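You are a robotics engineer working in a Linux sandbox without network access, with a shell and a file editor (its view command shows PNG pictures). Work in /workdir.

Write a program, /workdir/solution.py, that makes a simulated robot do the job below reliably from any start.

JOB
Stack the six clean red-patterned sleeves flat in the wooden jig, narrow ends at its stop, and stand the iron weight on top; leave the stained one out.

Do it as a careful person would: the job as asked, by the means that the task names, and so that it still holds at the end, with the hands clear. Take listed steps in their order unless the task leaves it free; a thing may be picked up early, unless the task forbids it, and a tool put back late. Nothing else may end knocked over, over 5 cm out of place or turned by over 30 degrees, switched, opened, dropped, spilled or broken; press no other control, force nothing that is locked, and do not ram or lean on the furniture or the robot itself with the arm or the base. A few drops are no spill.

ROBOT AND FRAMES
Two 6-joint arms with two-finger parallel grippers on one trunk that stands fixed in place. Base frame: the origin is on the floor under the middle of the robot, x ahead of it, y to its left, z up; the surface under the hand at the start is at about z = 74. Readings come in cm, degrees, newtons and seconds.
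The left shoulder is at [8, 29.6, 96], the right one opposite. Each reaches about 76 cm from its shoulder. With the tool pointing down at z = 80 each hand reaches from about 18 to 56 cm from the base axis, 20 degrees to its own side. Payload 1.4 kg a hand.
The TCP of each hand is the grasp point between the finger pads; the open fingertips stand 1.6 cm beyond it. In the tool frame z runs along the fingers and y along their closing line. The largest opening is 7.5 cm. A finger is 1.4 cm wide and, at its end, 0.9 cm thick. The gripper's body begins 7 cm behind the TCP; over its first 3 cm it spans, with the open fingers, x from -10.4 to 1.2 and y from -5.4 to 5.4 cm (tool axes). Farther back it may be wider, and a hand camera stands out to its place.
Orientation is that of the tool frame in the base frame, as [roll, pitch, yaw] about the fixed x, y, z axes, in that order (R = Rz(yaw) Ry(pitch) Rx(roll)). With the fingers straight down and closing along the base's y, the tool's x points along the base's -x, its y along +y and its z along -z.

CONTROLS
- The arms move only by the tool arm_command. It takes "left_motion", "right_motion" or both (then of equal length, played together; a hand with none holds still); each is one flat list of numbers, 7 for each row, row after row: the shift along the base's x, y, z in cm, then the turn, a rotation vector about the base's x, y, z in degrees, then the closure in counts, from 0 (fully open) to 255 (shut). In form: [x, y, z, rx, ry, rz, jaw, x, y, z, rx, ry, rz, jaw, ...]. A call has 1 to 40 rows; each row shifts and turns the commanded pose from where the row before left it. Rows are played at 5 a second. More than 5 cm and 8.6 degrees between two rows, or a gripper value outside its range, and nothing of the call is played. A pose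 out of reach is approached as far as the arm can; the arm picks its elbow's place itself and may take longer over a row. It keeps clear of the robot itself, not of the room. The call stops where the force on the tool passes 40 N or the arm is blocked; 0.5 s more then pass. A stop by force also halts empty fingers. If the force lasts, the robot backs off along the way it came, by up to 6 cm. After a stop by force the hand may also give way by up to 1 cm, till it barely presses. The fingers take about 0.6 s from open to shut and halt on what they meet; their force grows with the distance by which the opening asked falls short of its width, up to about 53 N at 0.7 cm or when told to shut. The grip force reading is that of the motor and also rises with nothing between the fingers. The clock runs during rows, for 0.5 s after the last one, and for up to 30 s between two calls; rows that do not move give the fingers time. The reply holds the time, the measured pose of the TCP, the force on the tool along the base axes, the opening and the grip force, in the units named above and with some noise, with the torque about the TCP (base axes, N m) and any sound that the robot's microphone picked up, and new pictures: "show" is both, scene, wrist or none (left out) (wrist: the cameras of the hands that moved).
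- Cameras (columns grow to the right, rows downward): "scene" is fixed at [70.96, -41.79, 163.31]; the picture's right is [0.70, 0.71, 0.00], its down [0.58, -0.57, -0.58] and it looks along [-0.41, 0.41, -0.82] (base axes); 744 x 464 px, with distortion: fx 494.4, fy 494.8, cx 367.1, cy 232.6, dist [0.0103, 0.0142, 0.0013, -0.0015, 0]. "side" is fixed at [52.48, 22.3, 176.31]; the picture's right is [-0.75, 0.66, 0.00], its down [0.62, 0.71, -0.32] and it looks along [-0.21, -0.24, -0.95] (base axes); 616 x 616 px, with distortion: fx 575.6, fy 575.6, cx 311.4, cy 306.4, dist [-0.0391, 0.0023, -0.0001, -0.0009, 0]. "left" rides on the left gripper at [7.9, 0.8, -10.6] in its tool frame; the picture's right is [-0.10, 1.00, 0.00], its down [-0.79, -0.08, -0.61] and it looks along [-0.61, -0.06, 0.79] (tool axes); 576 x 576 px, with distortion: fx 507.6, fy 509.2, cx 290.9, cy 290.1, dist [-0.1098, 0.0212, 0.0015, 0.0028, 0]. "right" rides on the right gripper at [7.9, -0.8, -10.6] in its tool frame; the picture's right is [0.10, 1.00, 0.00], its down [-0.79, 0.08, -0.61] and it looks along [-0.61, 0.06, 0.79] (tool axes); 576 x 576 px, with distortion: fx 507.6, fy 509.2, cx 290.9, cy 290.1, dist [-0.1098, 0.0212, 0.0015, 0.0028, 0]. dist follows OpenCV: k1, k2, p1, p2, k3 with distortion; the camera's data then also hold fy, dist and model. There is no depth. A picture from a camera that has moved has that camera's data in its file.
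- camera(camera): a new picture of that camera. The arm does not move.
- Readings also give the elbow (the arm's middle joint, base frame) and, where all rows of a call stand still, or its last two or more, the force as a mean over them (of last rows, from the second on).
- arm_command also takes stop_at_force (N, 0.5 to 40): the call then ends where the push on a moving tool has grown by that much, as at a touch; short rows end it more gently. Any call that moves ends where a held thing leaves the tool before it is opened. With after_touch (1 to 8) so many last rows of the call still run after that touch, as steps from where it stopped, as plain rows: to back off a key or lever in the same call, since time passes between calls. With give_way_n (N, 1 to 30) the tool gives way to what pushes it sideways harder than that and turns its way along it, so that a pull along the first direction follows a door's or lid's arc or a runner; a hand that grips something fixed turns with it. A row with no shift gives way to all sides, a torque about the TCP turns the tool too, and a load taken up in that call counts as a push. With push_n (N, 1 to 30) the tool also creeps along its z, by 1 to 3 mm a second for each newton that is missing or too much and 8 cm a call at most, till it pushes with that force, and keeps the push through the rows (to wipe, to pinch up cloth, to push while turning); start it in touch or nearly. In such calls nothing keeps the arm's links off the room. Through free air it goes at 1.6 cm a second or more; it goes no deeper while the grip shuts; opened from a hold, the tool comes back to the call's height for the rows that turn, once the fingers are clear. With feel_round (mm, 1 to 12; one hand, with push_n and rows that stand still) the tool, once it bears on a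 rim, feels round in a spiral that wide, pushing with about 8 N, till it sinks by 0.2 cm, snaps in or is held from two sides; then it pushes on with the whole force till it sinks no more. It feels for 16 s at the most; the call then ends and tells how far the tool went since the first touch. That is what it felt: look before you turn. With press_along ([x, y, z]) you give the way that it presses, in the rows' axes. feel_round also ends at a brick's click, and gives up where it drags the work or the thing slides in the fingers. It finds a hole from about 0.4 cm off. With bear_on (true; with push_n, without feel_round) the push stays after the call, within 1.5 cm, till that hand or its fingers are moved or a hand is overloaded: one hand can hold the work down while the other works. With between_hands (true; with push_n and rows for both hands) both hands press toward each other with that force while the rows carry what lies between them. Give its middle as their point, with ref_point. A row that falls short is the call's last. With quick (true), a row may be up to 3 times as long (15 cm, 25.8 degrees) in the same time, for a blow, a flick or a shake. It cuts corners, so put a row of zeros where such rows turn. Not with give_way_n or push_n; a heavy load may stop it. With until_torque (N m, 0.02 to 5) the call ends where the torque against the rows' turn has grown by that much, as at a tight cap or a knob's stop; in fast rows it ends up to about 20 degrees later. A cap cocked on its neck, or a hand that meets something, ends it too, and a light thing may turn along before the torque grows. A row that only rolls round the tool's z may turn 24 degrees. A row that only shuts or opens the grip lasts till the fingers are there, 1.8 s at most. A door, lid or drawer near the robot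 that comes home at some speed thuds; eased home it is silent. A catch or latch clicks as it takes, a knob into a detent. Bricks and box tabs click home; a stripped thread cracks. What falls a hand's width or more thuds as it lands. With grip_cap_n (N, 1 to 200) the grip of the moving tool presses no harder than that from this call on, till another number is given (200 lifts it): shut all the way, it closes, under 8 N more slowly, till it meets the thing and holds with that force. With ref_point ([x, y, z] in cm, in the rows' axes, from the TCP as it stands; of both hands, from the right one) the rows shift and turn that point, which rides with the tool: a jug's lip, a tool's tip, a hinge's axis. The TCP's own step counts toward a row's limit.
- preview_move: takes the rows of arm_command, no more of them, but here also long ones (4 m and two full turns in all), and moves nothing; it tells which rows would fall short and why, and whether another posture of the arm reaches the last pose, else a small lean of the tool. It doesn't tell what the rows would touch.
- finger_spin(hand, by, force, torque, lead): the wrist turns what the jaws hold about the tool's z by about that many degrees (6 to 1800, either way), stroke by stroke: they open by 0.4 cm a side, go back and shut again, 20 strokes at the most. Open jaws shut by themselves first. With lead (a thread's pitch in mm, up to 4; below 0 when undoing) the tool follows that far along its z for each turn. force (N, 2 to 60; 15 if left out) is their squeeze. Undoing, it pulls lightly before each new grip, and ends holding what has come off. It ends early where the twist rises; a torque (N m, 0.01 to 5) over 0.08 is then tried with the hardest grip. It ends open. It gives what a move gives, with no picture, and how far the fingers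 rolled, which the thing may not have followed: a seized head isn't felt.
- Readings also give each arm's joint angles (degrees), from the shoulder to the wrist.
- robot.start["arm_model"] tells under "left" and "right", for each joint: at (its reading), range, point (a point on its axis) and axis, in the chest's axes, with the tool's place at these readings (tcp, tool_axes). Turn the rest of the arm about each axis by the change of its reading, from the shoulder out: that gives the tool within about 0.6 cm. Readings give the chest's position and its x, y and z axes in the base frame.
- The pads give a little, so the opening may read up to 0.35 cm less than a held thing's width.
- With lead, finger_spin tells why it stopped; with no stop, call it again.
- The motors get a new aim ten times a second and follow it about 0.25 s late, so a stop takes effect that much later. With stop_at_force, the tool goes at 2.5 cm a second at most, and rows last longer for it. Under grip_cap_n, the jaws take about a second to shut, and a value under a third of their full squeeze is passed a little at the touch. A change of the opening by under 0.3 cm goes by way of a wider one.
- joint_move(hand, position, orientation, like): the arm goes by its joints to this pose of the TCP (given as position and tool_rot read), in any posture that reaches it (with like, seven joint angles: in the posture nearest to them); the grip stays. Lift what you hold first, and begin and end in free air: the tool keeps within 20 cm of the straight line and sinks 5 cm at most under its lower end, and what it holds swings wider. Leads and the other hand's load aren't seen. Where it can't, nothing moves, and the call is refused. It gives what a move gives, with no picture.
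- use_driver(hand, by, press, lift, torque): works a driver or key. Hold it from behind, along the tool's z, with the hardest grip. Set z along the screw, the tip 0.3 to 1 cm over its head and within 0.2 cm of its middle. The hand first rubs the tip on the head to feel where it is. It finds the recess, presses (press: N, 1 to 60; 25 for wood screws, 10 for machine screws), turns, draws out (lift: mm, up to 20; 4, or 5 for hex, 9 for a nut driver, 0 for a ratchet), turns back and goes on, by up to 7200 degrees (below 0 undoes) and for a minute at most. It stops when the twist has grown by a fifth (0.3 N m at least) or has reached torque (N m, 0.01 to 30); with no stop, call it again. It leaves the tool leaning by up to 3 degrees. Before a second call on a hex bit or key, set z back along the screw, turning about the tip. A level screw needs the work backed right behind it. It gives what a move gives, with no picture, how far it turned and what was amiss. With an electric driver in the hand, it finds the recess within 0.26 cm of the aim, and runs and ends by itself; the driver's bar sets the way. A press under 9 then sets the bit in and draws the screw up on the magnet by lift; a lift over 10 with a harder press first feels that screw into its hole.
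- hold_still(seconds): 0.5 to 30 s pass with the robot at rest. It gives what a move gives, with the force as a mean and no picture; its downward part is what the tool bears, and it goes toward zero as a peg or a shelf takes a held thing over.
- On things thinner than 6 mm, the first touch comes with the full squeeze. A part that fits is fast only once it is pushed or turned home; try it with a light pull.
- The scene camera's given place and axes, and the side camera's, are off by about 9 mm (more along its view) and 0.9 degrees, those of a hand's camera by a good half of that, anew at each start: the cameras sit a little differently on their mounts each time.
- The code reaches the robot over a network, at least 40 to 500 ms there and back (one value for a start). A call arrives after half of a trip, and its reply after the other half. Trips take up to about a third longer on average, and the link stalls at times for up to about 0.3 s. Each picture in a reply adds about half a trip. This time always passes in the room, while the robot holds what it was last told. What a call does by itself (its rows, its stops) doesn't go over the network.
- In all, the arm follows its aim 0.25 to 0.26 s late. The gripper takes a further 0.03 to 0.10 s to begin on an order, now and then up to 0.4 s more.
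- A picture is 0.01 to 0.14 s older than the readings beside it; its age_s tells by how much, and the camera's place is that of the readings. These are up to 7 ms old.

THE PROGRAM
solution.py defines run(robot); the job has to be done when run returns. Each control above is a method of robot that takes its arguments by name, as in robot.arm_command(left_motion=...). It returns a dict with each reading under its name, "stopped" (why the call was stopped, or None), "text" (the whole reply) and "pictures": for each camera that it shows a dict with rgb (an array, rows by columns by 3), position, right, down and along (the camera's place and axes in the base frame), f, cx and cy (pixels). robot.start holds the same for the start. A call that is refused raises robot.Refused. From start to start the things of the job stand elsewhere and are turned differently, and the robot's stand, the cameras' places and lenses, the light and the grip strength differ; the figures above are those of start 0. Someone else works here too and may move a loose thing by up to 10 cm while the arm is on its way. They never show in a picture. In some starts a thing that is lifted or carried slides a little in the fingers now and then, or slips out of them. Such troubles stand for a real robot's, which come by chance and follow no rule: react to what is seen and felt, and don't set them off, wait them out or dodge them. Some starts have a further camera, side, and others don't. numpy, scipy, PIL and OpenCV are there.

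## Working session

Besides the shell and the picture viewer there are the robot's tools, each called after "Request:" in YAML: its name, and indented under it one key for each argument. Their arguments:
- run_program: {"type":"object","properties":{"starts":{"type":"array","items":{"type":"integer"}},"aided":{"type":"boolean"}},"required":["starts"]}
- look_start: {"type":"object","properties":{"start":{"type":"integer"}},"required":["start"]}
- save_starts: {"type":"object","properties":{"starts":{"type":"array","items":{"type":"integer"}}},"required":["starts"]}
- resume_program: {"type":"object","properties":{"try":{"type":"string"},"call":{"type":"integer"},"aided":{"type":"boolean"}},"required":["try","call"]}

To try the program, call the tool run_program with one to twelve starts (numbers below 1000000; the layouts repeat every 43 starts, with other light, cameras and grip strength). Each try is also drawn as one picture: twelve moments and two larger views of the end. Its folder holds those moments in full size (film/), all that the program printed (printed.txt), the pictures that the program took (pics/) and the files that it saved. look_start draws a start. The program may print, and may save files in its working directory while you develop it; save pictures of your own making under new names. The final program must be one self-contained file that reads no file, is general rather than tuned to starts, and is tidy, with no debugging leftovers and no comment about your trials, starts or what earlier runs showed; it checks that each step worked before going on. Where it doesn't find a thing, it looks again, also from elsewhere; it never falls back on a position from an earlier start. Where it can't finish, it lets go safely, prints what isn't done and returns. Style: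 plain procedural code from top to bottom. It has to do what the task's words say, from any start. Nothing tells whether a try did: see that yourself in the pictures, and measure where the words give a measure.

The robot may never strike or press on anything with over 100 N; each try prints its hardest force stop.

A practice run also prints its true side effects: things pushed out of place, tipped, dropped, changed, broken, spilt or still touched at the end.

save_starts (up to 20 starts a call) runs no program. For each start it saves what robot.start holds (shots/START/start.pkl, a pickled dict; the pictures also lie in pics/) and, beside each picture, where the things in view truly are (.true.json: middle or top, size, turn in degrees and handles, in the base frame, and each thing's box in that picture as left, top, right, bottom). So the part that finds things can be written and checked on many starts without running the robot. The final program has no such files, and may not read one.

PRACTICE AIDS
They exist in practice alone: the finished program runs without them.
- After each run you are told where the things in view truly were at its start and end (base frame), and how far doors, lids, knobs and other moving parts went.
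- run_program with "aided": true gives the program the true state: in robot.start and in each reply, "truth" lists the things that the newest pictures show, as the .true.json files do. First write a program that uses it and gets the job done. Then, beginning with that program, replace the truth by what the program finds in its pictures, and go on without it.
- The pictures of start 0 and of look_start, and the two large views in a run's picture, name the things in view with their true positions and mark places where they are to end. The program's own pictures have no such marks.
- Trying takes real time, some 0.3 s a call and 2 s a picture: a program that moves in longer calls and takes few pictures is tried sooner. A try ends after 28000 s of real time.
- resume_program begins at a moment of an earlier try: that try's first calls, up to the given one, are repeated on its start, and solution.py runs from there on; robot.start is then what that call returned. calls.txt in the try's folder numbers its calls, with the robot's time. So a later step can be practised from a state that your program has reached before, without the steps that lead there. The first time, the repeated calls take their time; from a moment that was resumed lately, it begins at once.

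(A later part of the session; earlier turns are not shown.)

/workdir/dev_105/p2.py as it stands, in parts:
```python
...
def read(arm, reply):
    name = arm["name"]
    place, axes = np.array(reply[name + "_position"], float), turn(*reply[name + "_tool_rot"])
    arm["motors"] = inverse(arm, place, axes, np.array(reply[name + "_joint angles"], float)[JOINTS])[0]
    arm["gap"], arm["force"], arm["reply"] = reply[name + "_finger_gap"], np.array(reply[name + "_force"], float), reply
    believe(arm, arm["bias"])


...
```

```bash
cd /workdir && cat dev/dbg.py; grep -B8 -A3 "stopped in" runs/105_start195/log.txt | cut -c1-220 | head -30
```

```text
np.set_printoptions(precision=2, suppress=True, linewidth=190)  #D
LAST, COUNT = [None], [0]  #D
def note(*a): print(*a, file=open('log.txt', 'a'), flush=True)  #D
def keep(view, edges, found): LAST[0] = view, edges, found  #D
DEBUG.append(keep)  #D
def snap(tag, marks=()):  #D
    view, edges, found = LAST[0]; im = view['lens']['rgb'][..., ::-1].copy(); vis = shows(view, edges['points'])  #D
    for k, (u, v) in enumerate(project(view, edges['points'])):  #D
        if vis[k]: cv2.circle(im, (int(u * 8), int(v * 8)), 12, (255, 0, 0) if found[k] else (0, 0, 255), -1, cv2.LINE_AA, 3)  #D
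    for u, v in project(view, np.reshape(marks, (-1, 3))): cv2.circle(im, (int(u), int(v)), 2, (255, 0, 255), -1)  #D
    COUNT[0] += 1; cv2.imwrite('v%02d_%s.jpg' % (COUNT[0], tag), im)  #D
TRUE = {}  #D
def truth(robot, tag='', lo=-99, hi=99):  #D
    if 'truth' not in robot.start: return  #D
    def poses(rep):  #D
        out = []  #D
        for t in {tuple(t['centre']): t for t in rep['truth'] if 'sleeve' in t['name']}.values():  #D
            c = np.array(t['corners']); k = int(np.argmin([np.linalg.norm(c[i] - c[(i + 1) % 4]) for i in range(4)]))  #D
            a, b = (c[k] + c[(k + 1) % 4]) / 2, (c[(k + 2) % 4] + c[(k + 3) % 4]) / 2  #D
            out.append((np.r_[a[:2], np.degrees(np.arctan2(*(b - a)[1::-1]))], t['top_z'], t['name'][0]))  #D
        return sorted(out, key=lambda o: o[0][1])  #D
    if 'J' not in TRUE: TRUE['J'] = poses(robot.start)[0][0] * [1, 1, 0] + [0.15, -16.5, 0]  #D
    rep = robot.camera(camera='side' if 'side' in robot.start['pictures'] else 'scene')  #D
    note('     TRUE', tag, *['%s%s z%.1f' % (n if n == 's' else '', relative(TRUE['J'], p).round(1), z - 75) for p, z, n in poses(rep) if lo < p[1] - TRUE['J'][1] < hi])  #D
DUMPS = [0]  #D
def dump(arm, job):  #D
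    import pickle; DUMPS[0] += 1  #D
    a = {k: v for k, v in arm.items() if k != 'robot'}; a['reply'] = {'pictures': {k: dict(v) for k, v in a['reply'].get('pictures', {}).items()}}  #D
    pickle.dump((a, job), open('d%02d.pkl' % DUMPS[0], 'wb')); note('   dump', DUMPS[0])  #D
def held(arm, job, tag, near=None):  #D
    robot = arm['robot']  #D
    if 'truth' not in robot.start: return  #D
    if 'J' not in TRUE: truth(robot)  #D
    rep = robot.camera(camera='side' if 'side' in robot.start['pictures'] else 'scene')  #D
    tip = tip_of(arm, job['jig']); ts = [t for t in rep['truth'] if 'sleeve' in t['name']]  #D
    t = min(ts, key=lambda t: np.linalg.norm((into(TRUE['J'], t['centre']) - [0, 0, 75] - tip - [-1, 4, 0]) * [1, 1, 3]))  #D
    c = into(TRUE['J'], t['corners']) - [0, 0, 75]; c = sorted(c.round(1), key=lambda p: (p[0] > c[:, 0].mean(), p[1]))  #D
    note('     HELD', tag, 'tip', tip.round(1), 'NN', c[0], 'NF', c[1], 'WN', c[2], 'WF', c[3], 'C', (into(TRUE['J'], t['centre']) - [0, 0, 75]).round(1), 'top %.1f' % (t['top_z'] - 75))  #D
    if tag[:3] in ('way', 'low', 'shu'): COUNT[0] += 1; cv2.imwrite('v%02d_%s.jpg' % (COUNT[0], tag[:4].strip()), robot.camera(camera='right')['pictures']['right']['rgb'][..., ::-1])  #D
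def wtruth(robot, job, arm=None):  #D
    if 'truth' not in robot.start: return  #D
    if 'J' not in TRUE: truth(robot)  #D
    rep = robot.camera(camera='scene')  #D
    for t in rep['truth']:  #D
        if 'weight' in t['name']: note('     WEIGHT', np.array(t['centre']), 'jig', into(TRUE['J'], t['centre']), {k: v for k, v in t.items() if 'tilt' in k or 'top' in k}, '' if arm is None else ('tcp-knob', arm['place'] - t['centre'] - [0, 0, 1.4])); break  #D
def wsnap(view, foot):  #D
    im = view['lens']['rgb'][..., ::-1].copy()  #D
    for r, lo, hi in WEIGHT:  #D
        for z in (lo, hi):  #D
            for u, v in project(view, foot + ring(r, z)): cv2.circle(im, (int(u), int(v)), 1, (255, 0, 255), -1)  #D
    COUNT[0] += 1; cv2.imwrite('v%02d_weight.jpg' % COUNT[0], np.hstack([im, cv2.cvtColor((255 * view['maps'][DARK] * view['free']).astype(np.uint8), cv2.COLOR_GRAY2BGR)]))  #D
right_finger_gap: 0.17
right_grip_force: 3.3
right_joint angles: [28.3, 45.7, 0.0, 115.2, -28.0, 61.7, 58.8]
right_elbow: [24.32, -20.17, 114.68]
right joints allow a turn about the tool's z of: [50.0, -180.0]
chest position: [0.01, 0.02, 95.98]
chest axes: [[1.0, 0.0, 0.0], [0.0, 1.0, 0.0], [0.0, 0.0, 1.0]]
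stops so far: 1, the hardest at 43 N
stopped in row 1 (right hand): the force on the tool passed its li
   RESYNC 0.49 ['stopped in row 1 (right hand): the force on the tool passed its limit at 43 N (the readings are from after the stop); the commanded pose is now the measured one']
   shut 15.43 [15.01 -2.05  1.37] 0.17
  mv r t 310.7 err [0.03 0.28 0.45] [ 1.02 -0.72 -0.05] F [ 3.7  2.4 -2.5] gap 0.17 
  mv r t 312.2 err [0.38 0.18 0.14] [ 0.64 -0.25 -0.82] F [-1.1  0.4 -3.6] gap 0.17 
```

```bash
cd /workdir && for r in runs/0[6-9]* runs/1*; do [ -f $r/log.txt ] && grep -ho "the hardest at [0-9]* N" $r/log.txt | tail -1 | sed "s|^|$r |"; done | awk '{print $5, $1}' | sort -n | tail -30 | tr '\n' ';'; echo; awk '/scene weight/{n++} n==3' runs/105_start197/log.txt | grep -v "^left\|^right\|^chest" | cut -c1-170 | head -40
```

```text
40 runs/075_start102;40 runs/075_start104;40 runs/075_start93;40 runs/075_start98;40 runs/088_start146;40 runs/088_start153;40 runs/088_start154;40 runs/094_start137;40 runs/094_start143;40 runs/094_start145;40 runs/100_start111;40 runs/100_start130;40 runs/100_start155;40 runs/104_start135;40 runs/105_start186;40 runs/105_start197;43 runs/105_start195;65 runs/099_start111;
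   scene weight [ 65.97 -23.15  74.  ] 0.7961435871807712 [36.62 -9.02 74.  ]
   plan right 40 [ 65.97 -23.15  74.  ] [ 6.51 22.92]
  mv r t 567.2 err [ 0.02  0.18 -0.36] [0.16 0.67 0.18] F [ 0.4 -1.7  3.6] gap 7.45 
   dump 60
   cam [0. 0. 0.] [ 0.02 -0.03 -0.02  0.06  0.18  0.12] 322 0.88
  mv r t 569.9 err [ 0.26 -0.23  0.19] [-0.06 -0.94 -0.13] F [-8.2 -2.  -0.3] gap 7.45 
  mv r t 571.6 err [-0.18 -0.   -0.42] [ 0.03  0.48 -0.08] F [ 0.7 -0.8  2.6] gap 7.45 
   dump 61
   knob [ 1.17  0.39 -0.54] 0.96
   plan right 40 [ 67.14 -22.75  74.  ] [ 6.75 22.92]
  mv r t 574.2 err [-0.03 -0.14  0.15] [-0.08  0.16 -0.05] F [-12.2  -1.7   0.8] gap 7.45 
   dump 62
   knob [-0.45 -0.21  0.56] 0.94
  mv r t 575.9 err [0.   0.11 0.03] [0.32 0.13 0.18] F [-12.4  -1.2   0.8] gap 7.45 
  mv r t 577.2 err [-0.09 -0.16 -0.07] [-0.    0.18 -0.18] F [-13.1  -1.3   1.9] gap 7.45 
  mv r t 581.5 err [-0.19 -0.14  0.26] [0.07 0.52 0.03] F [-1.   0.8 -1.2] gap 1.74 
  mv r t 582.6 err [22.78 -9.28  1.48] [  0.    -0.44 -16.48] F [-2.7  0.7  0. ] gap 0.0 stopped in row 2 (right hand): the held thing left the tool; the commanded pose i
   ROWS [[ -0.66   0.17  -4.26  -0.64   2.58   0.03 255.  ]
 [  0.07   0.06  -0.88  -0.05  -0.26  -0.   255.  ]
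 [ -0.19   1.4    2.61   0.61  -2.49  -0.39 255.  ]
 [ -0.77   1.3   -0.05   0.02   0.04  -0.   255.  ]
 [ -0.77   1.3   -0.05   0.02   0.04  -0.   255.  ]
 [ -0.77   1.3   -0.05   0.02   0.04  -0.   255.  ]] [6.0, 57.1, 0.0, 56.0, 27.2, 88.3, -2.1] t: 582.6
stops so far: 1, the hardest at 40 N
stopped in row 2 (right hand): the held thing left the tool; the commanded pose is now the measured one
   RESYNC 24.64 ['stopped in row 2 (right hand): the held thing left the tool; the commanded pose is now the measured one']
  mv r t 596.8 err [ 0.14 -0.48  0.46] [0.13 0.49 0.01] F [ 5.9  0.7 -1.3] gap 0.0 
  mv r t 598.0 err [-0.07 -0.1  -0.04] [-0.08  0.18 -0.1 ] F [ 2.2  0.8 -3.6] gap 0.0 
  mv r t 602.5 err [ 0.06 -0.21  0.63] [ 0.01 -0.21 -0.26] F [-0.3  0.9 -4.4] gap 5.97 
  mv r t 605.6 err [ 0.43 -0.1  -0.5 ] [-0.2  -0.03 -0.67] F [-3.7  3.  -2.1] gap 5.97 
```

```bash
cd /workdir && cat dev/p1.py
```

```text
import itertools

import cv2
import numpy as np
from scipy.ndimage import gaussian_filter1d, map_coordinates
from scipy.optimize import least_squares
from scipy.spatial.transform import Rotation

# Lengths are in cm and angles in degrees. A flat pose is (x, y, yaw).
DEBUG, TILT = [], []  #D
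TABLE, WOOD, PAPER, DARK = range(4)
TOP = 74.0
DECK = TOP + 1.0
FENCE_TOP = DECK + 2.1
FENCES = np.array([(2.2, 9.8), (18.6, 26.2)])
RAILS = (4.0, 11.0, 18.0, 24.4)
WEIGHT = [(3.1, 0, 1.6), (0.7, 1.6, 3.0), (1.3, 3.0, 4.6)]  # radius, bottom and top of its disc, neck and knob
KNOB = np.array([0, 0, 3.7])
ROW = 16.5 + 7 * np.arange(7)  # from the jig along the rails: the overlapping sleeves, the topmost first
PARKING, STATION = 16.0, 30.5  # likewise: places for the stained sleeve, and for those beyond the right arm's reach
DOWN = np.diag([-1.0, 1.0, -1.0])
RAKE, EDGE_YAW = -15, -7  # the fingers' slant in the plane of their pads, and the direction of a sleeve's near edge
SCOOP_GAP, HELD = 3.4, 0.06


# ---------------------------------------------------------------- geometry

def turn(x=0.0, y=0.0, z=0.0):
    return Rotation.from_euler("xyz", [x, y, z], degrees=True).as_matrix()


def spin(vector):
    return Rotation.from_rotvec(vector, degrees=True).as_matrix()


def rotvec(axes):
    return Rotation.from_matrix(axes).as_rotvec(degrees=True)


def unit(v):
    return v / np.maximum(np.linalg.norm(v, axis=-1, keepdims=True), 1e-9)


def ramp(value, low, high):
    return np.clip((value - low) / (high - low), 0, 1)


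def span(half, step):
    return np.arange(-round(half / step), round(half / step) + 1) * step


def outof(pose, points):
    """Points given in a flat pose's frame, in the frame around it."""
    return np.asarray(points, float) @ turn(z=pose[2]).T + [pose[0], pose[1], 0]


def into(pose, points):
    return (np.asarray(points, float) - [pose[0], pose[1], 0]) @ turn(z=pose[2])


def relative(frame, pose):
    """A flat pose as seen from another."""
    return np.r_[into(frame, [pose[0], pose[1], 0])[:2], pose[2] - frame[2]]


def absolute(frame, pose):
    return np.r_[outof(frame, [pose[0], pose[1], 0])[:2], pose[2] + frame[2]]


def solid(pose, x, right, left, low, high, kind):
    """A prism between two x, with the y of its right and left sides at each of them."""
    corners = [(x[0], right[0], 0), (x[1], right[1], 0), (x[1], left[1], 0), (x[0], left[0], 0)]
    return {"corners": outof(pose, corners), "low": low, "high": high, "kind": kind}


def fixtures(jig):
    """The jig's board, stop and four fences, then the rails; the origin is the middle of the stop's inner face."""
    parts = [solid(jig, (-1.1, 28.2), (-5.25, -8.0), (5.25, 8.0), TOP, DECK, WOOD),
             solid(jig, (-0.9, 0), (-3, -3), (3, 3), DECK, FENCE_TOP, WOOD)]
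    for x in FENCES:
        inner = 3.45 + 0.12 * x
        parts += [solid(jig, x, inner, inner + 0.9, DECK, FENCE_TOP, WOOD), solid(jig, x, -inner - 0.9, -inner, DECK, FENCE_TOP, WOOD)]
    return parts + [solid(jig, (x - 0.72, x + 0.72), (9.55, 9.55), (65.6, 65.6), TOP, DECK - 0.1, WOOD) for x in RAILS]


def sleeve(pose, height=DECK, margin=0.0):
    """A sleeve; its origin is the middle of its narrow end."""
    half = np.array([3.15, 6.95]) + margin
    return solid(pose, (-0.25 - margin, 27.0 + margin), -half, half, height - 0.02, height, PAPER)


def first_hit(origin, rays, solids):
    """For each ray the index of the solid that it meets first, or -1."""
    nearest, index = np.full(len(rays), np.inf), np.full(len(rays), -1)
    for k, part in enumerate(solids):
        corners = part["corners"]
        normals = np.vstack([np.cross(np.roll(corners, -1, 0) - corners, [0, 0, 1]), [0, 0, 1], [0, 0, -1]])
        room = np.r_[(normals[:4] * corners).sum(1), part["high"], -part["low"]] - normals @ origin
        rate = rays @ normals.T + 1e-12
        enter = np.where(rate < 0, room / rate, 0).max(1)
        hit = (enter < np.where(rate > 0, room / rate, np.inf).min(1)) & (enter < nearest)
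        nearest[hit], index[hit] = enter[hit], k
    return index


# ---------------------------------------------------------------- pictures

def materials(rgb):
    """How much each pixel looks like table, wood, paper or dark metal, with the table as the reference colour."""
    smooth = cv2.GaussianBlur(rgb.astype(np.float32), (0, 0), 0.8)
    level = np.log(smooth + 4)
    spots = cv2.blur(level, (9, 9))[::4, ::4].reshape(-1, 3)
    greenness = spots @ [-0.7, 1, -0.3]
    r, g, b = np.moveaxis(level - np.median(spots[greenness > np.percentile(greenness, 92)], 0), 2, 0)
    table = ramp(r - g, 0.26, 0.1) * ramp(b - g, 0.25, 0.15) * ramp(smooth[..., 0], 235, 205)
    wood = np.maximum(ramp(r - g, 0.15, 0.4), ramp(smooth[..., 0], 240, 250)) * ramp(b - g, 0.02, -0.1)
    rest = (1 - table) * (1 - wood)
    paper = rest * ramp(r, 0.2, 0.7)
    return np.array([table, wood, paper, np.maximum(rest - paper, ramp(g, -0.65, -1.0))], np.float32)


def project(view, points):
    lens = view["lens"]
    c = (points - view["place"]) @ view["axes"]
    x, y = (np.clip(c[..., k] / np.maximum(c[..., 2], 0.5), -1.5, 1.5) for k in (0, 1))
    k1, k2, p1, p2, k3 = lens.get("dist", np.zeros(5))
    r = x * x + y * y
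    gain = 1 + r * (k1 + r * (k2 + r * k3))
    u = x * gain + 2 * p1 * x * y + p2 * (r + 2 * x * x)
    v = y * gain + 2 * p2 * x * y + p1 * (r + 2 * y * y)
    return np.stack([lens["cx"] + lens["f"] * u, lens["cy"] + lens.get("fy", lens["f"]) * v], -1)


def new_view(picture):
    """A picture with its camera's pose, its materials, and the two maps that step up at wood and at paper."""
    maps = materials(picture["rgb"])
    return {"lens": picture, "maps": maps, "steps": {WOOD: (1 + maps[WOOD] - maps[TABLE]) / 2, PAPER: maps[PAPER]},
            "free": np.pad(np.ones(np.array(maps[0].shape) - 8, np.uint8), 4), "place": np.array(picture["position"], float),
            "axes": np.array([picture["right"], picture["down"], picture["along"]], float).T}


def mask_fingers(view, tcp, axes, gap):
    sections = [(0.8, -0.8, 1.8, 0.5), (1.0, -2.8, -1.0, 1.0), (1.3, -5, -3.4, 1.7), (1.3, -9, -7.0, 3.4)]
    for side, k in itertools.product((-1, 1), range(3)):
        corners = [(x, side * (gap / 2 + y), z) for front, back, z, thick in sections[k:k + 2] for x, y in ((front, -0.12), (front, thick), (back, -0.12))]
        cv2.fillConvexPoly(view["free"], cv2.convexHull(project(view, np.array(corners) @ axes.T + tcp).astype(np.int32)), 0)
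    view["free"][int(project(view, axes @ [1.3, 0, -6.4] + tcp)[1]):] = 0


def sample(image, uv):
    return map_coordinates(image, [uv[..., 1], uv[..., 0]], order=1, mode="nearest", output=float)


def shows(view, points):
    return sample(view["free"], project(view, points)) > 0.9


def sample_steps(steps, kinds, uv):
    values = np.zeros(uv.shape[:-1])
    for kind, image in steps.items():
        values[kinds == kind] = sample(image, uv[kinds == kind])
    return values


def outline(view, solids, wanted, spacing=0.33):
    """Points on the wanted solids' edges where two materials should meet, with normals toward the paper or the wood."""
    points, tangents, owners = [], [], []
    for k in wanted:
        part = solids[k]
        for a, b in zip(part["corners"], np.roll(part["corners"], -1, 0)):
            count = int(np.linalg.norm(b - a) / spacing) + 1
            for z in [part["high"]] + [part["low"]] * (part["kind"] == WOOD):
                points += list(a + np.outer((np.arange(count) + 0.5) / count, b - a) + [0, 0, z])
                tangents += [b - a] * count
                owners += [k] * count
    points, tangents, owners = np.array(points), unit(np.array(tangents)), np.array(owners)
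    rays = unit(points - view["place"])
    across = unit(np.cross(rays, tangents))
    hits = np.array([first_hit(view["place"], rays + side * 0.002 * across, solids) for side in (-1, 1)])
    before, after = np.array([part["kind"] for part in solids] + [TABLE])[hits]
    keep = (before != after) & (hits == owners).any(0) & (rays @ view["axes"][:, 2] > 0.55)
    normals = unit(project(view, points + 0.02 * tangents) - project(view, points))[:, ::-1] * [-1, 1] * np.sign(after - before)[:, None]
    return {"points": points[keep], "normals": normals[keep], "kinds": np.maximum(before, after)[keep], "owners": owners[keep]}


def search(view, edges, pose, grids, gap):
    """The flat pose on a grid around this one at which the edges agree best with the view."""
    steps = {kind: cv2.GaussianBlur(image, (0, 0), gap / 2) for kind, image in view["steps"].items()}
    local, offset, best = into(pose, edges["points"]), gap * edges["normals"][:, None], (-np.inf, pose)
    for dy, dyaw in itertools.product(*grids[1:]):
        tries = pose + np.array([(dx, dy, dyaw) for dx in grids[0]])
        uv = project(view, outof((0, tries[0, 1], tries[0, 2]), local)[:, None] + tries * [1, 0, 0])
        rise = sample_steps(steps, edges["kinds"], uv + offset) - sample_steps(steps, edges["kinds"], uv - offset)
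        score = (rise * np.abs(rise) * sample(view["free"], uv)).sum(0)
        if score.max() > best[0]:
            best = score.max(), tries[score.argmax()]
    return best[1]


def nearest_edges(view, edges, uv, reach):
    """How far along its normal each edge shows in the view, and how clearly."""
    blur = 1.5 + reach / 10
    margin = int(3 * blur)
    offsets = np.arange(-reach - margin, reach + margin + 1)
    line = uv[:, None] + offsets[:, None] * edges["normals"][:, None]
    rise = 2.5 * blur * gaussian_filter1d(sample_steps(view["steps"], edges["kinds"], line), blur, order=1) * sample(view["free"], line)
    offsets, rise = offsets[margin:-margin], rise[:, margin:-margin]
    k = np.clip((rise * (1 - 0.3 * (offsets / reach) ** 2)).argmax(1), 1, len(offsets) - 2)
    a, b, c = (rise[np.arange(len(k)), k + j] for j in (-1, 0, 1))
    return offsets[k] + 0.5 * np.clip((a - c) / np.minimum(a - 2 * b + c, -1e-6), -1, 1), b


def shifted(view, pivot, change):
    rotation = spin(change[3:6])
    return dict(view, place=rotation @ (view["place"] - pivot) + pivot + change[:3], axes=rotation @ view["axes"])


def fit(view, pivot, doubt, reaches, solids, wanted, first=(0,) * 6, pose=None):
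    """Fit the view's camera, and with a pose also the sleeve that lies there, to the edges in the picture.

    From a first guess on, the camera shifts and turns about the pivot within about doubt (cm, degrees). Returns that change, the
    sleeve's pose, the number of edge points found on the solids, and the share found of those on the solids and on the sleeve."""
    x, sigma = np.r_[first, np.zeros(3)], np.r_[np.repeat(doubt, 3), 1.0, 1.0, 3.0]
    start = np.zeros(3) if pose is None else pose
    extra = [] if pose is None else [len(solids)]
    for reach in reaches:
        now = shifted(view, pivot, x)
        edges = outline(now, solids + [sleeve(start + x[6:], DECK + 0.03)][:len(extra)], list(wanted) + extra)
        uv = project(now, edges["points"])
        offset, clear = nearest_edges(now, edges, uv, reach)
        own, local, weight = edges["owners"] == len(solids), into(start + x[6:], edges["points"]), 1.0 * (clear > 0.4)

        def misses(x):
            points = np.where(own[:, None], outof(start + x[6:], local), edges["points"])
            return weight * (((project(shifted(view, pivot, x), points) - uv) * edges["normals"]).sum(1) - offset)

        def costs(x, scale=0.25 * reach + 0.5):
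            miss = misses(x) / scale
            return np.r_[scale * np.sign(miss) * np.sqrt(np.log1p(miss ** 2)), 1.5 * x / sigma]

        x = least_squares(costs, x, max_nfev=10).x
    found, expected = (weight > 0) & (np.abs(misses(x)) < 2.5), shows(now, edges["points"])
    shares = [(found & part).sum() / max((expected & part).sum(), 12) for part in (~own, own)]
    if DEBUG: DEBUG[0](shifted(view, pivot, x), edges, found)  #D
    return x[:6], start + x[6:], (found & ~own).sum(), shares


def find_mount(picture, tcp, axes, gap):
    """Place and axes of a hand's camera in the tool frame, corrected by where the fingertips show."""
    view = new_view(picture)
    dark = -np.log(cv2.GaussianBlur(picture["rgb"].astype(np.float32), (0, 0), 0.8).max(2) + 10)
    view["steps"] = {DARK: -np.exp(-dark)}
    chain = np.array([(-0.55, 0.06, 1.36), (0.6, 0.06, 1.5), (0.6, 0.37, 1.5), (0.6, 0.68, -0.35)]) + [0, gap / 2, 0]
    along = np.concatenate([k + (np.arange(n) + 0.5) / n for k, n in enumerate((8, 5, 8))])
    side = np.repeat([-1, 1], len(along))[:, None]

    def pixels(shift, ahead=0.0):
        points = np.tile(np.transpose([np.interp(along + ahead, range(4), c) for c in chain.T]), (2, 1))
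        return project(view, (points * np.where([0, 1, 0], side, 1) - shift) @ axes.T + tcp)

    uv = pixels(np.zeros(3))
    edges = {"normals": unit(pixels(np.zeros(3), 0.02) - uv)[:, ::-1] * [-1, 1] * side, "kinds": np.full(len(uv), DARK)}
    tries = np.array(list(itertools.product(span(56, 2), repeat=2)))
    for finger in np.split(np.arange(len(uv)), 2):
        inner, outer = (sample(dark, uv[finger] + tries[:, None] + s * edges["normals"][finger]) for s in (2.5, -2.5))
        uv[finger] += tries[(np.clip(inner - outer, -0.5, 0.5).mean(1) - 0.5 * inner.std(1)).argmax()]
    shift = least_squares(lambda s: (pixels(s) - uv).ravel(), np.zeros(3)).x
    for reach in (5, 3):
        uv = pixels(shift)
        offset, _ = nearest_edges(view, edges, uv, reach)
        shift = least_squares(lambda s: ((pixels(s) - uv) * edges["normals"]).sum(1) - offset, shift, loss="soft_l1", f_scale=0.5).x
    return axes.T @ (view["place"] - tcp) + shift, axes.T @ view["axes"]


def blot(view, pose):
    """The area of solid brown that the view shows on a sleeve."""
    x, y = np.meshgrid(np.arange(1, 26, 0.25), span(6, 0.25))
    points = outof(pose, np.dstack([x, y, np.full_like(x, DECK)]))
    brown = (sample(view["maps"][WOOD], project(view, points)) > 0.5) & shows(view, points) & (np.abs(y) < 2 + 0.12 * x)
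    return cv2.erode(brown.astype(np.uint8), np.ones((5, 5))).sum() / 16


def ring(radius, height, count=24):
    angles = np.arange(count) * 2 * np.pi / count
    return np.stack([radius * np.cos(angles), radius * np.sin(angles), np.full(count, height)], 1)


def spot_weight(view, around, room, step=0.7):
    """The foot of the weight, searched within this room of a point at the same height, and how well it matches (0 to 1)."""
    feet = np.add(around, [(x, y, 0) for x in span(room[0], step) for y in span(room[1], step)])
    inside, outside = np.vstack([ring(2.5, 1.6, 12), ring(1.3, 1.6, 6), ring(0.6, 4.6, 3)]), ring(4.3, 0.8, 16)
    score = np.zeros(len(feet))
    for points, wanted in ((inside, view["maps"][DARK]), (outside, 1 - view["maps"][DARK])):
        uv = project(view, feet[:, None] + points)
        seen = sample(view["free"], uv)
        score += (sample(wanted, uv) * seen).sum(1) / np.maximum(seen.sum(1), 0.7 * len(points))
    return feet[score.argmax()], score.max() - 1


def fit_weight(view, foot):
    """Shift the weight, upright or leaning on something, until its silhouette covers the iron in the view.

    Returns its knob, and the share of the silhouette that is iron, less that of a band around it."""
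    gain = (2 * view["maps"][DARK] - 1) * view["free"]

    def covered(middle, axes, margin=0.0):
        mask = np.zeros(gain.shape, np.uint8)
        for radius, low, high in np.add(WEIGHT, [margin, -margin, margin]):
            uv = project(view, middle + (np.vstack([ring(radius, low), ring(radius, high)]) - KNOB / 3) @ axes.T)
            cv2.fillConvexPoly(mask, cv2.convexHull(np.round(16 * uv).astype(np.int32)), 1, shift=4)
        return gain[mask > 0]

    sight, best = unit(foot - view["place"]), (-np.inf, None, 0)
    steps = np.array([view["axes"][:, 0], np.cross(sight, view["axes"][:, 0]), 2 * sight])
    for tilt in [np.zeros(3), *ring(28, 0, 12)]:
        middle, axes = foot + KNOB / 3, spin(tilt)
        for size, step in itertools.product((0.4, 0.4, 0.4, 0.4, 0.2, 0.2, 0.2, 0.1, 0.1, 0.05), steps):
            middle = max((middle + s * size * step for s in (0, -1, 1)), key=lambda middle: covered(middle, axes).sum())
        pixels, wider = covered(middle, axes), covered(middle, axes, 1.0)
        if DEBUG: TILT.append((pixels.sum(), tilt, middle))  #D
        score = pixels.sum() * (0.975 if tilt.any() else 1)
        if score > best[0]:
            iron, around = (pixels > 0).sum(), (wider > 0).sum() - (pixels > 0).sum()
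            best = score, middle + axes @ KNOB * 2 / 3, iron / (len(pixels) + 1) - around / (len(wider) - len(pixels) + 1)
    return best[1:]
```

```bash
cd /workdir && grep -v "^left\|^right\|^chest" runs/099_start111/log.txt | grep -B14 -A14 "^  mv.*stopped in" | cut -c1-230 | head -60; cat runs/099_start111/printed.txt | head; tail -15 runs/099_start111/calls.txt | cut -c1-200
```

```text
Traceback (most recent call last):
  File "solution.py", line 964, in run
    find_sleeve(arm, job, k)
    ~~~~~~~~~~~^^^^^^^^^^^^^
  File "solution.py", line 688, in find_sleeve
    raise Unfinished("sleeve %d of the row is not found" % (k + 1))
252 374.5 s arm_command
253 375.8 s arm_command
254 377.8 s arm_command
255 379.4 s arm_command
256 380.5 s arm_command
257 380.7 s camera
258 382.7 s arm_command
259 386.1 s arm_command
260 389.9 s arm_command
261 391.3 s arm_command
262 392.8 s arm_command
263 393.0 s camera
264 393.9 s camera
265 397.1 s arm_command
266 400.7 s arm_command
```

```bash
cd /workdir && grep -n -B32 -A6 "hardest at 65" runs/099_start111/log.txt | cut -c1-230 | head -80; diff runs/099_start111/solution.py dev_094/p3.py | tail -70 | head -5
```

```text
1-VARIANT dict(dump='098_start111/d40.pkl', J=(30.1,-14.6,0), look=('up','above','way0','way1','way2','low'))
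2-   BACKOFF .0, -160.0]
3-chest position: [-0.0, -0.01, 96.02]
4-chest axes: [[1.0, 0.0, 0.0], [0.0, 1.0, 0.0], [0.0, 0.0, 1.0]]
5:stops so far: 19, the hardest at 65 N
6-  mv r t 392.8 err [-16.03  -0.1   -1.89] [-4.7  46.59 24.14] F [-6.8 -2.9  2.1] gap 7.51 
7-   RESYNC 16.14 []
8-   dump 1
9-   cam [0. 0. 0.] [0. 0. 0. 0. 0. 0.] 0 0.0
10-   cam [0.  1.5 0. ] [0. 0. 0. 0. 0. 0.] 0 0.0
11-   cam [0.  2.5 0. ] [0. 0. 0. 0. 0. 0.] 0 0.0
<     return np.degrees(np.arctan2(*outward(arm, point)[1::-1]))
< 
< 
< def reaches(arm, pose, spare=2.5):
<     return inverse(arm, pose[0] + spare * outward(arm, pose[0]), pose[1], arm["motors"])[1] < 0.05
```

```bash
cd /workdir && cat > dev/final.sh <<'E'
cd /workdir/dev; cat p1.py p2.py p3.py p4.py | grep -v '#D$' > ../solution.py; python3 -c "import ast;ast.parse(open('/workdir/solution.py').read())"
E
sh dev/final.sh; wc solution.py; python3 -m pyflakes solution.py 2>&1 | head; grep -nE "note\(|snap\(|truth|dump\(|held\(|DEBUG|TILT|open\(|#D" solution.py; python3 - <<'E'
import ast,re,builtins
src=open('/workdir/solution.py').read(); t=ast.parse(src)
defs=[n.name for n in t.body if isinstance(n,(ast.FunctionDef,ast.ClassDef))]
top=set(defs)|{x.id for n in t.body if isinstance(n,ast.Assign) for x in ast.walk(n) if isinstance(x,ast.Name) and isinstance(x.ctx,ast.Store)}|{(a.asname or a.name) for n in t.body if isinstance(n,(ast.Import,ast.ImportFrom)) for a in n.names}
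loads=[x.id for x in ast.walk(t) if isinstance(x,ast.Name) and isinstance(x.ctx,ast.Load)]
print('unused top',[d for d in top if d not in loads])
print('dups',[d for d in defs if defs.count(d)>1])
for f in t.body:
    if isinstance(f,ast.FunctionDef):
        st={x.id for x in ast.walk(f) if isinstance(x,ast.Name) and isinstance(x.ctx,ast.Store)}|{a.arg for a in ast.walk(f) if isinstance(a,ast.arg)}|{g.name for g in ast.walk(f) if isinstance(g,ast.FunctionDef) and g is not f}|{h.name for h in ast.walk(f) if isinstance(h,ast.ExceptHandler)}
        ld={x.id for x in ast.walk(f) if isinstance(x,ast.Name) and isinstance(x.ctx,ast.Load)}
        if st-ld-{'_'}: print(f.name,'unused',st-ld-{'_'})
        if ld-st-top-set(dir(builtins)): print(f.name,'undefined',ld-st-top-set(dir(builtins)))
print('maxlen',max(map(len,src.split('\n'))), sum(len(l)>140 for l in src.split('\n')))
print(re.findall(r'\n{4,}.*',src))
E
```

```text
 1059  7341 52344 solution.py
python3.13: No module named pyflakes
unused top ['run']
dups []
maxlen 155 5
[]
```

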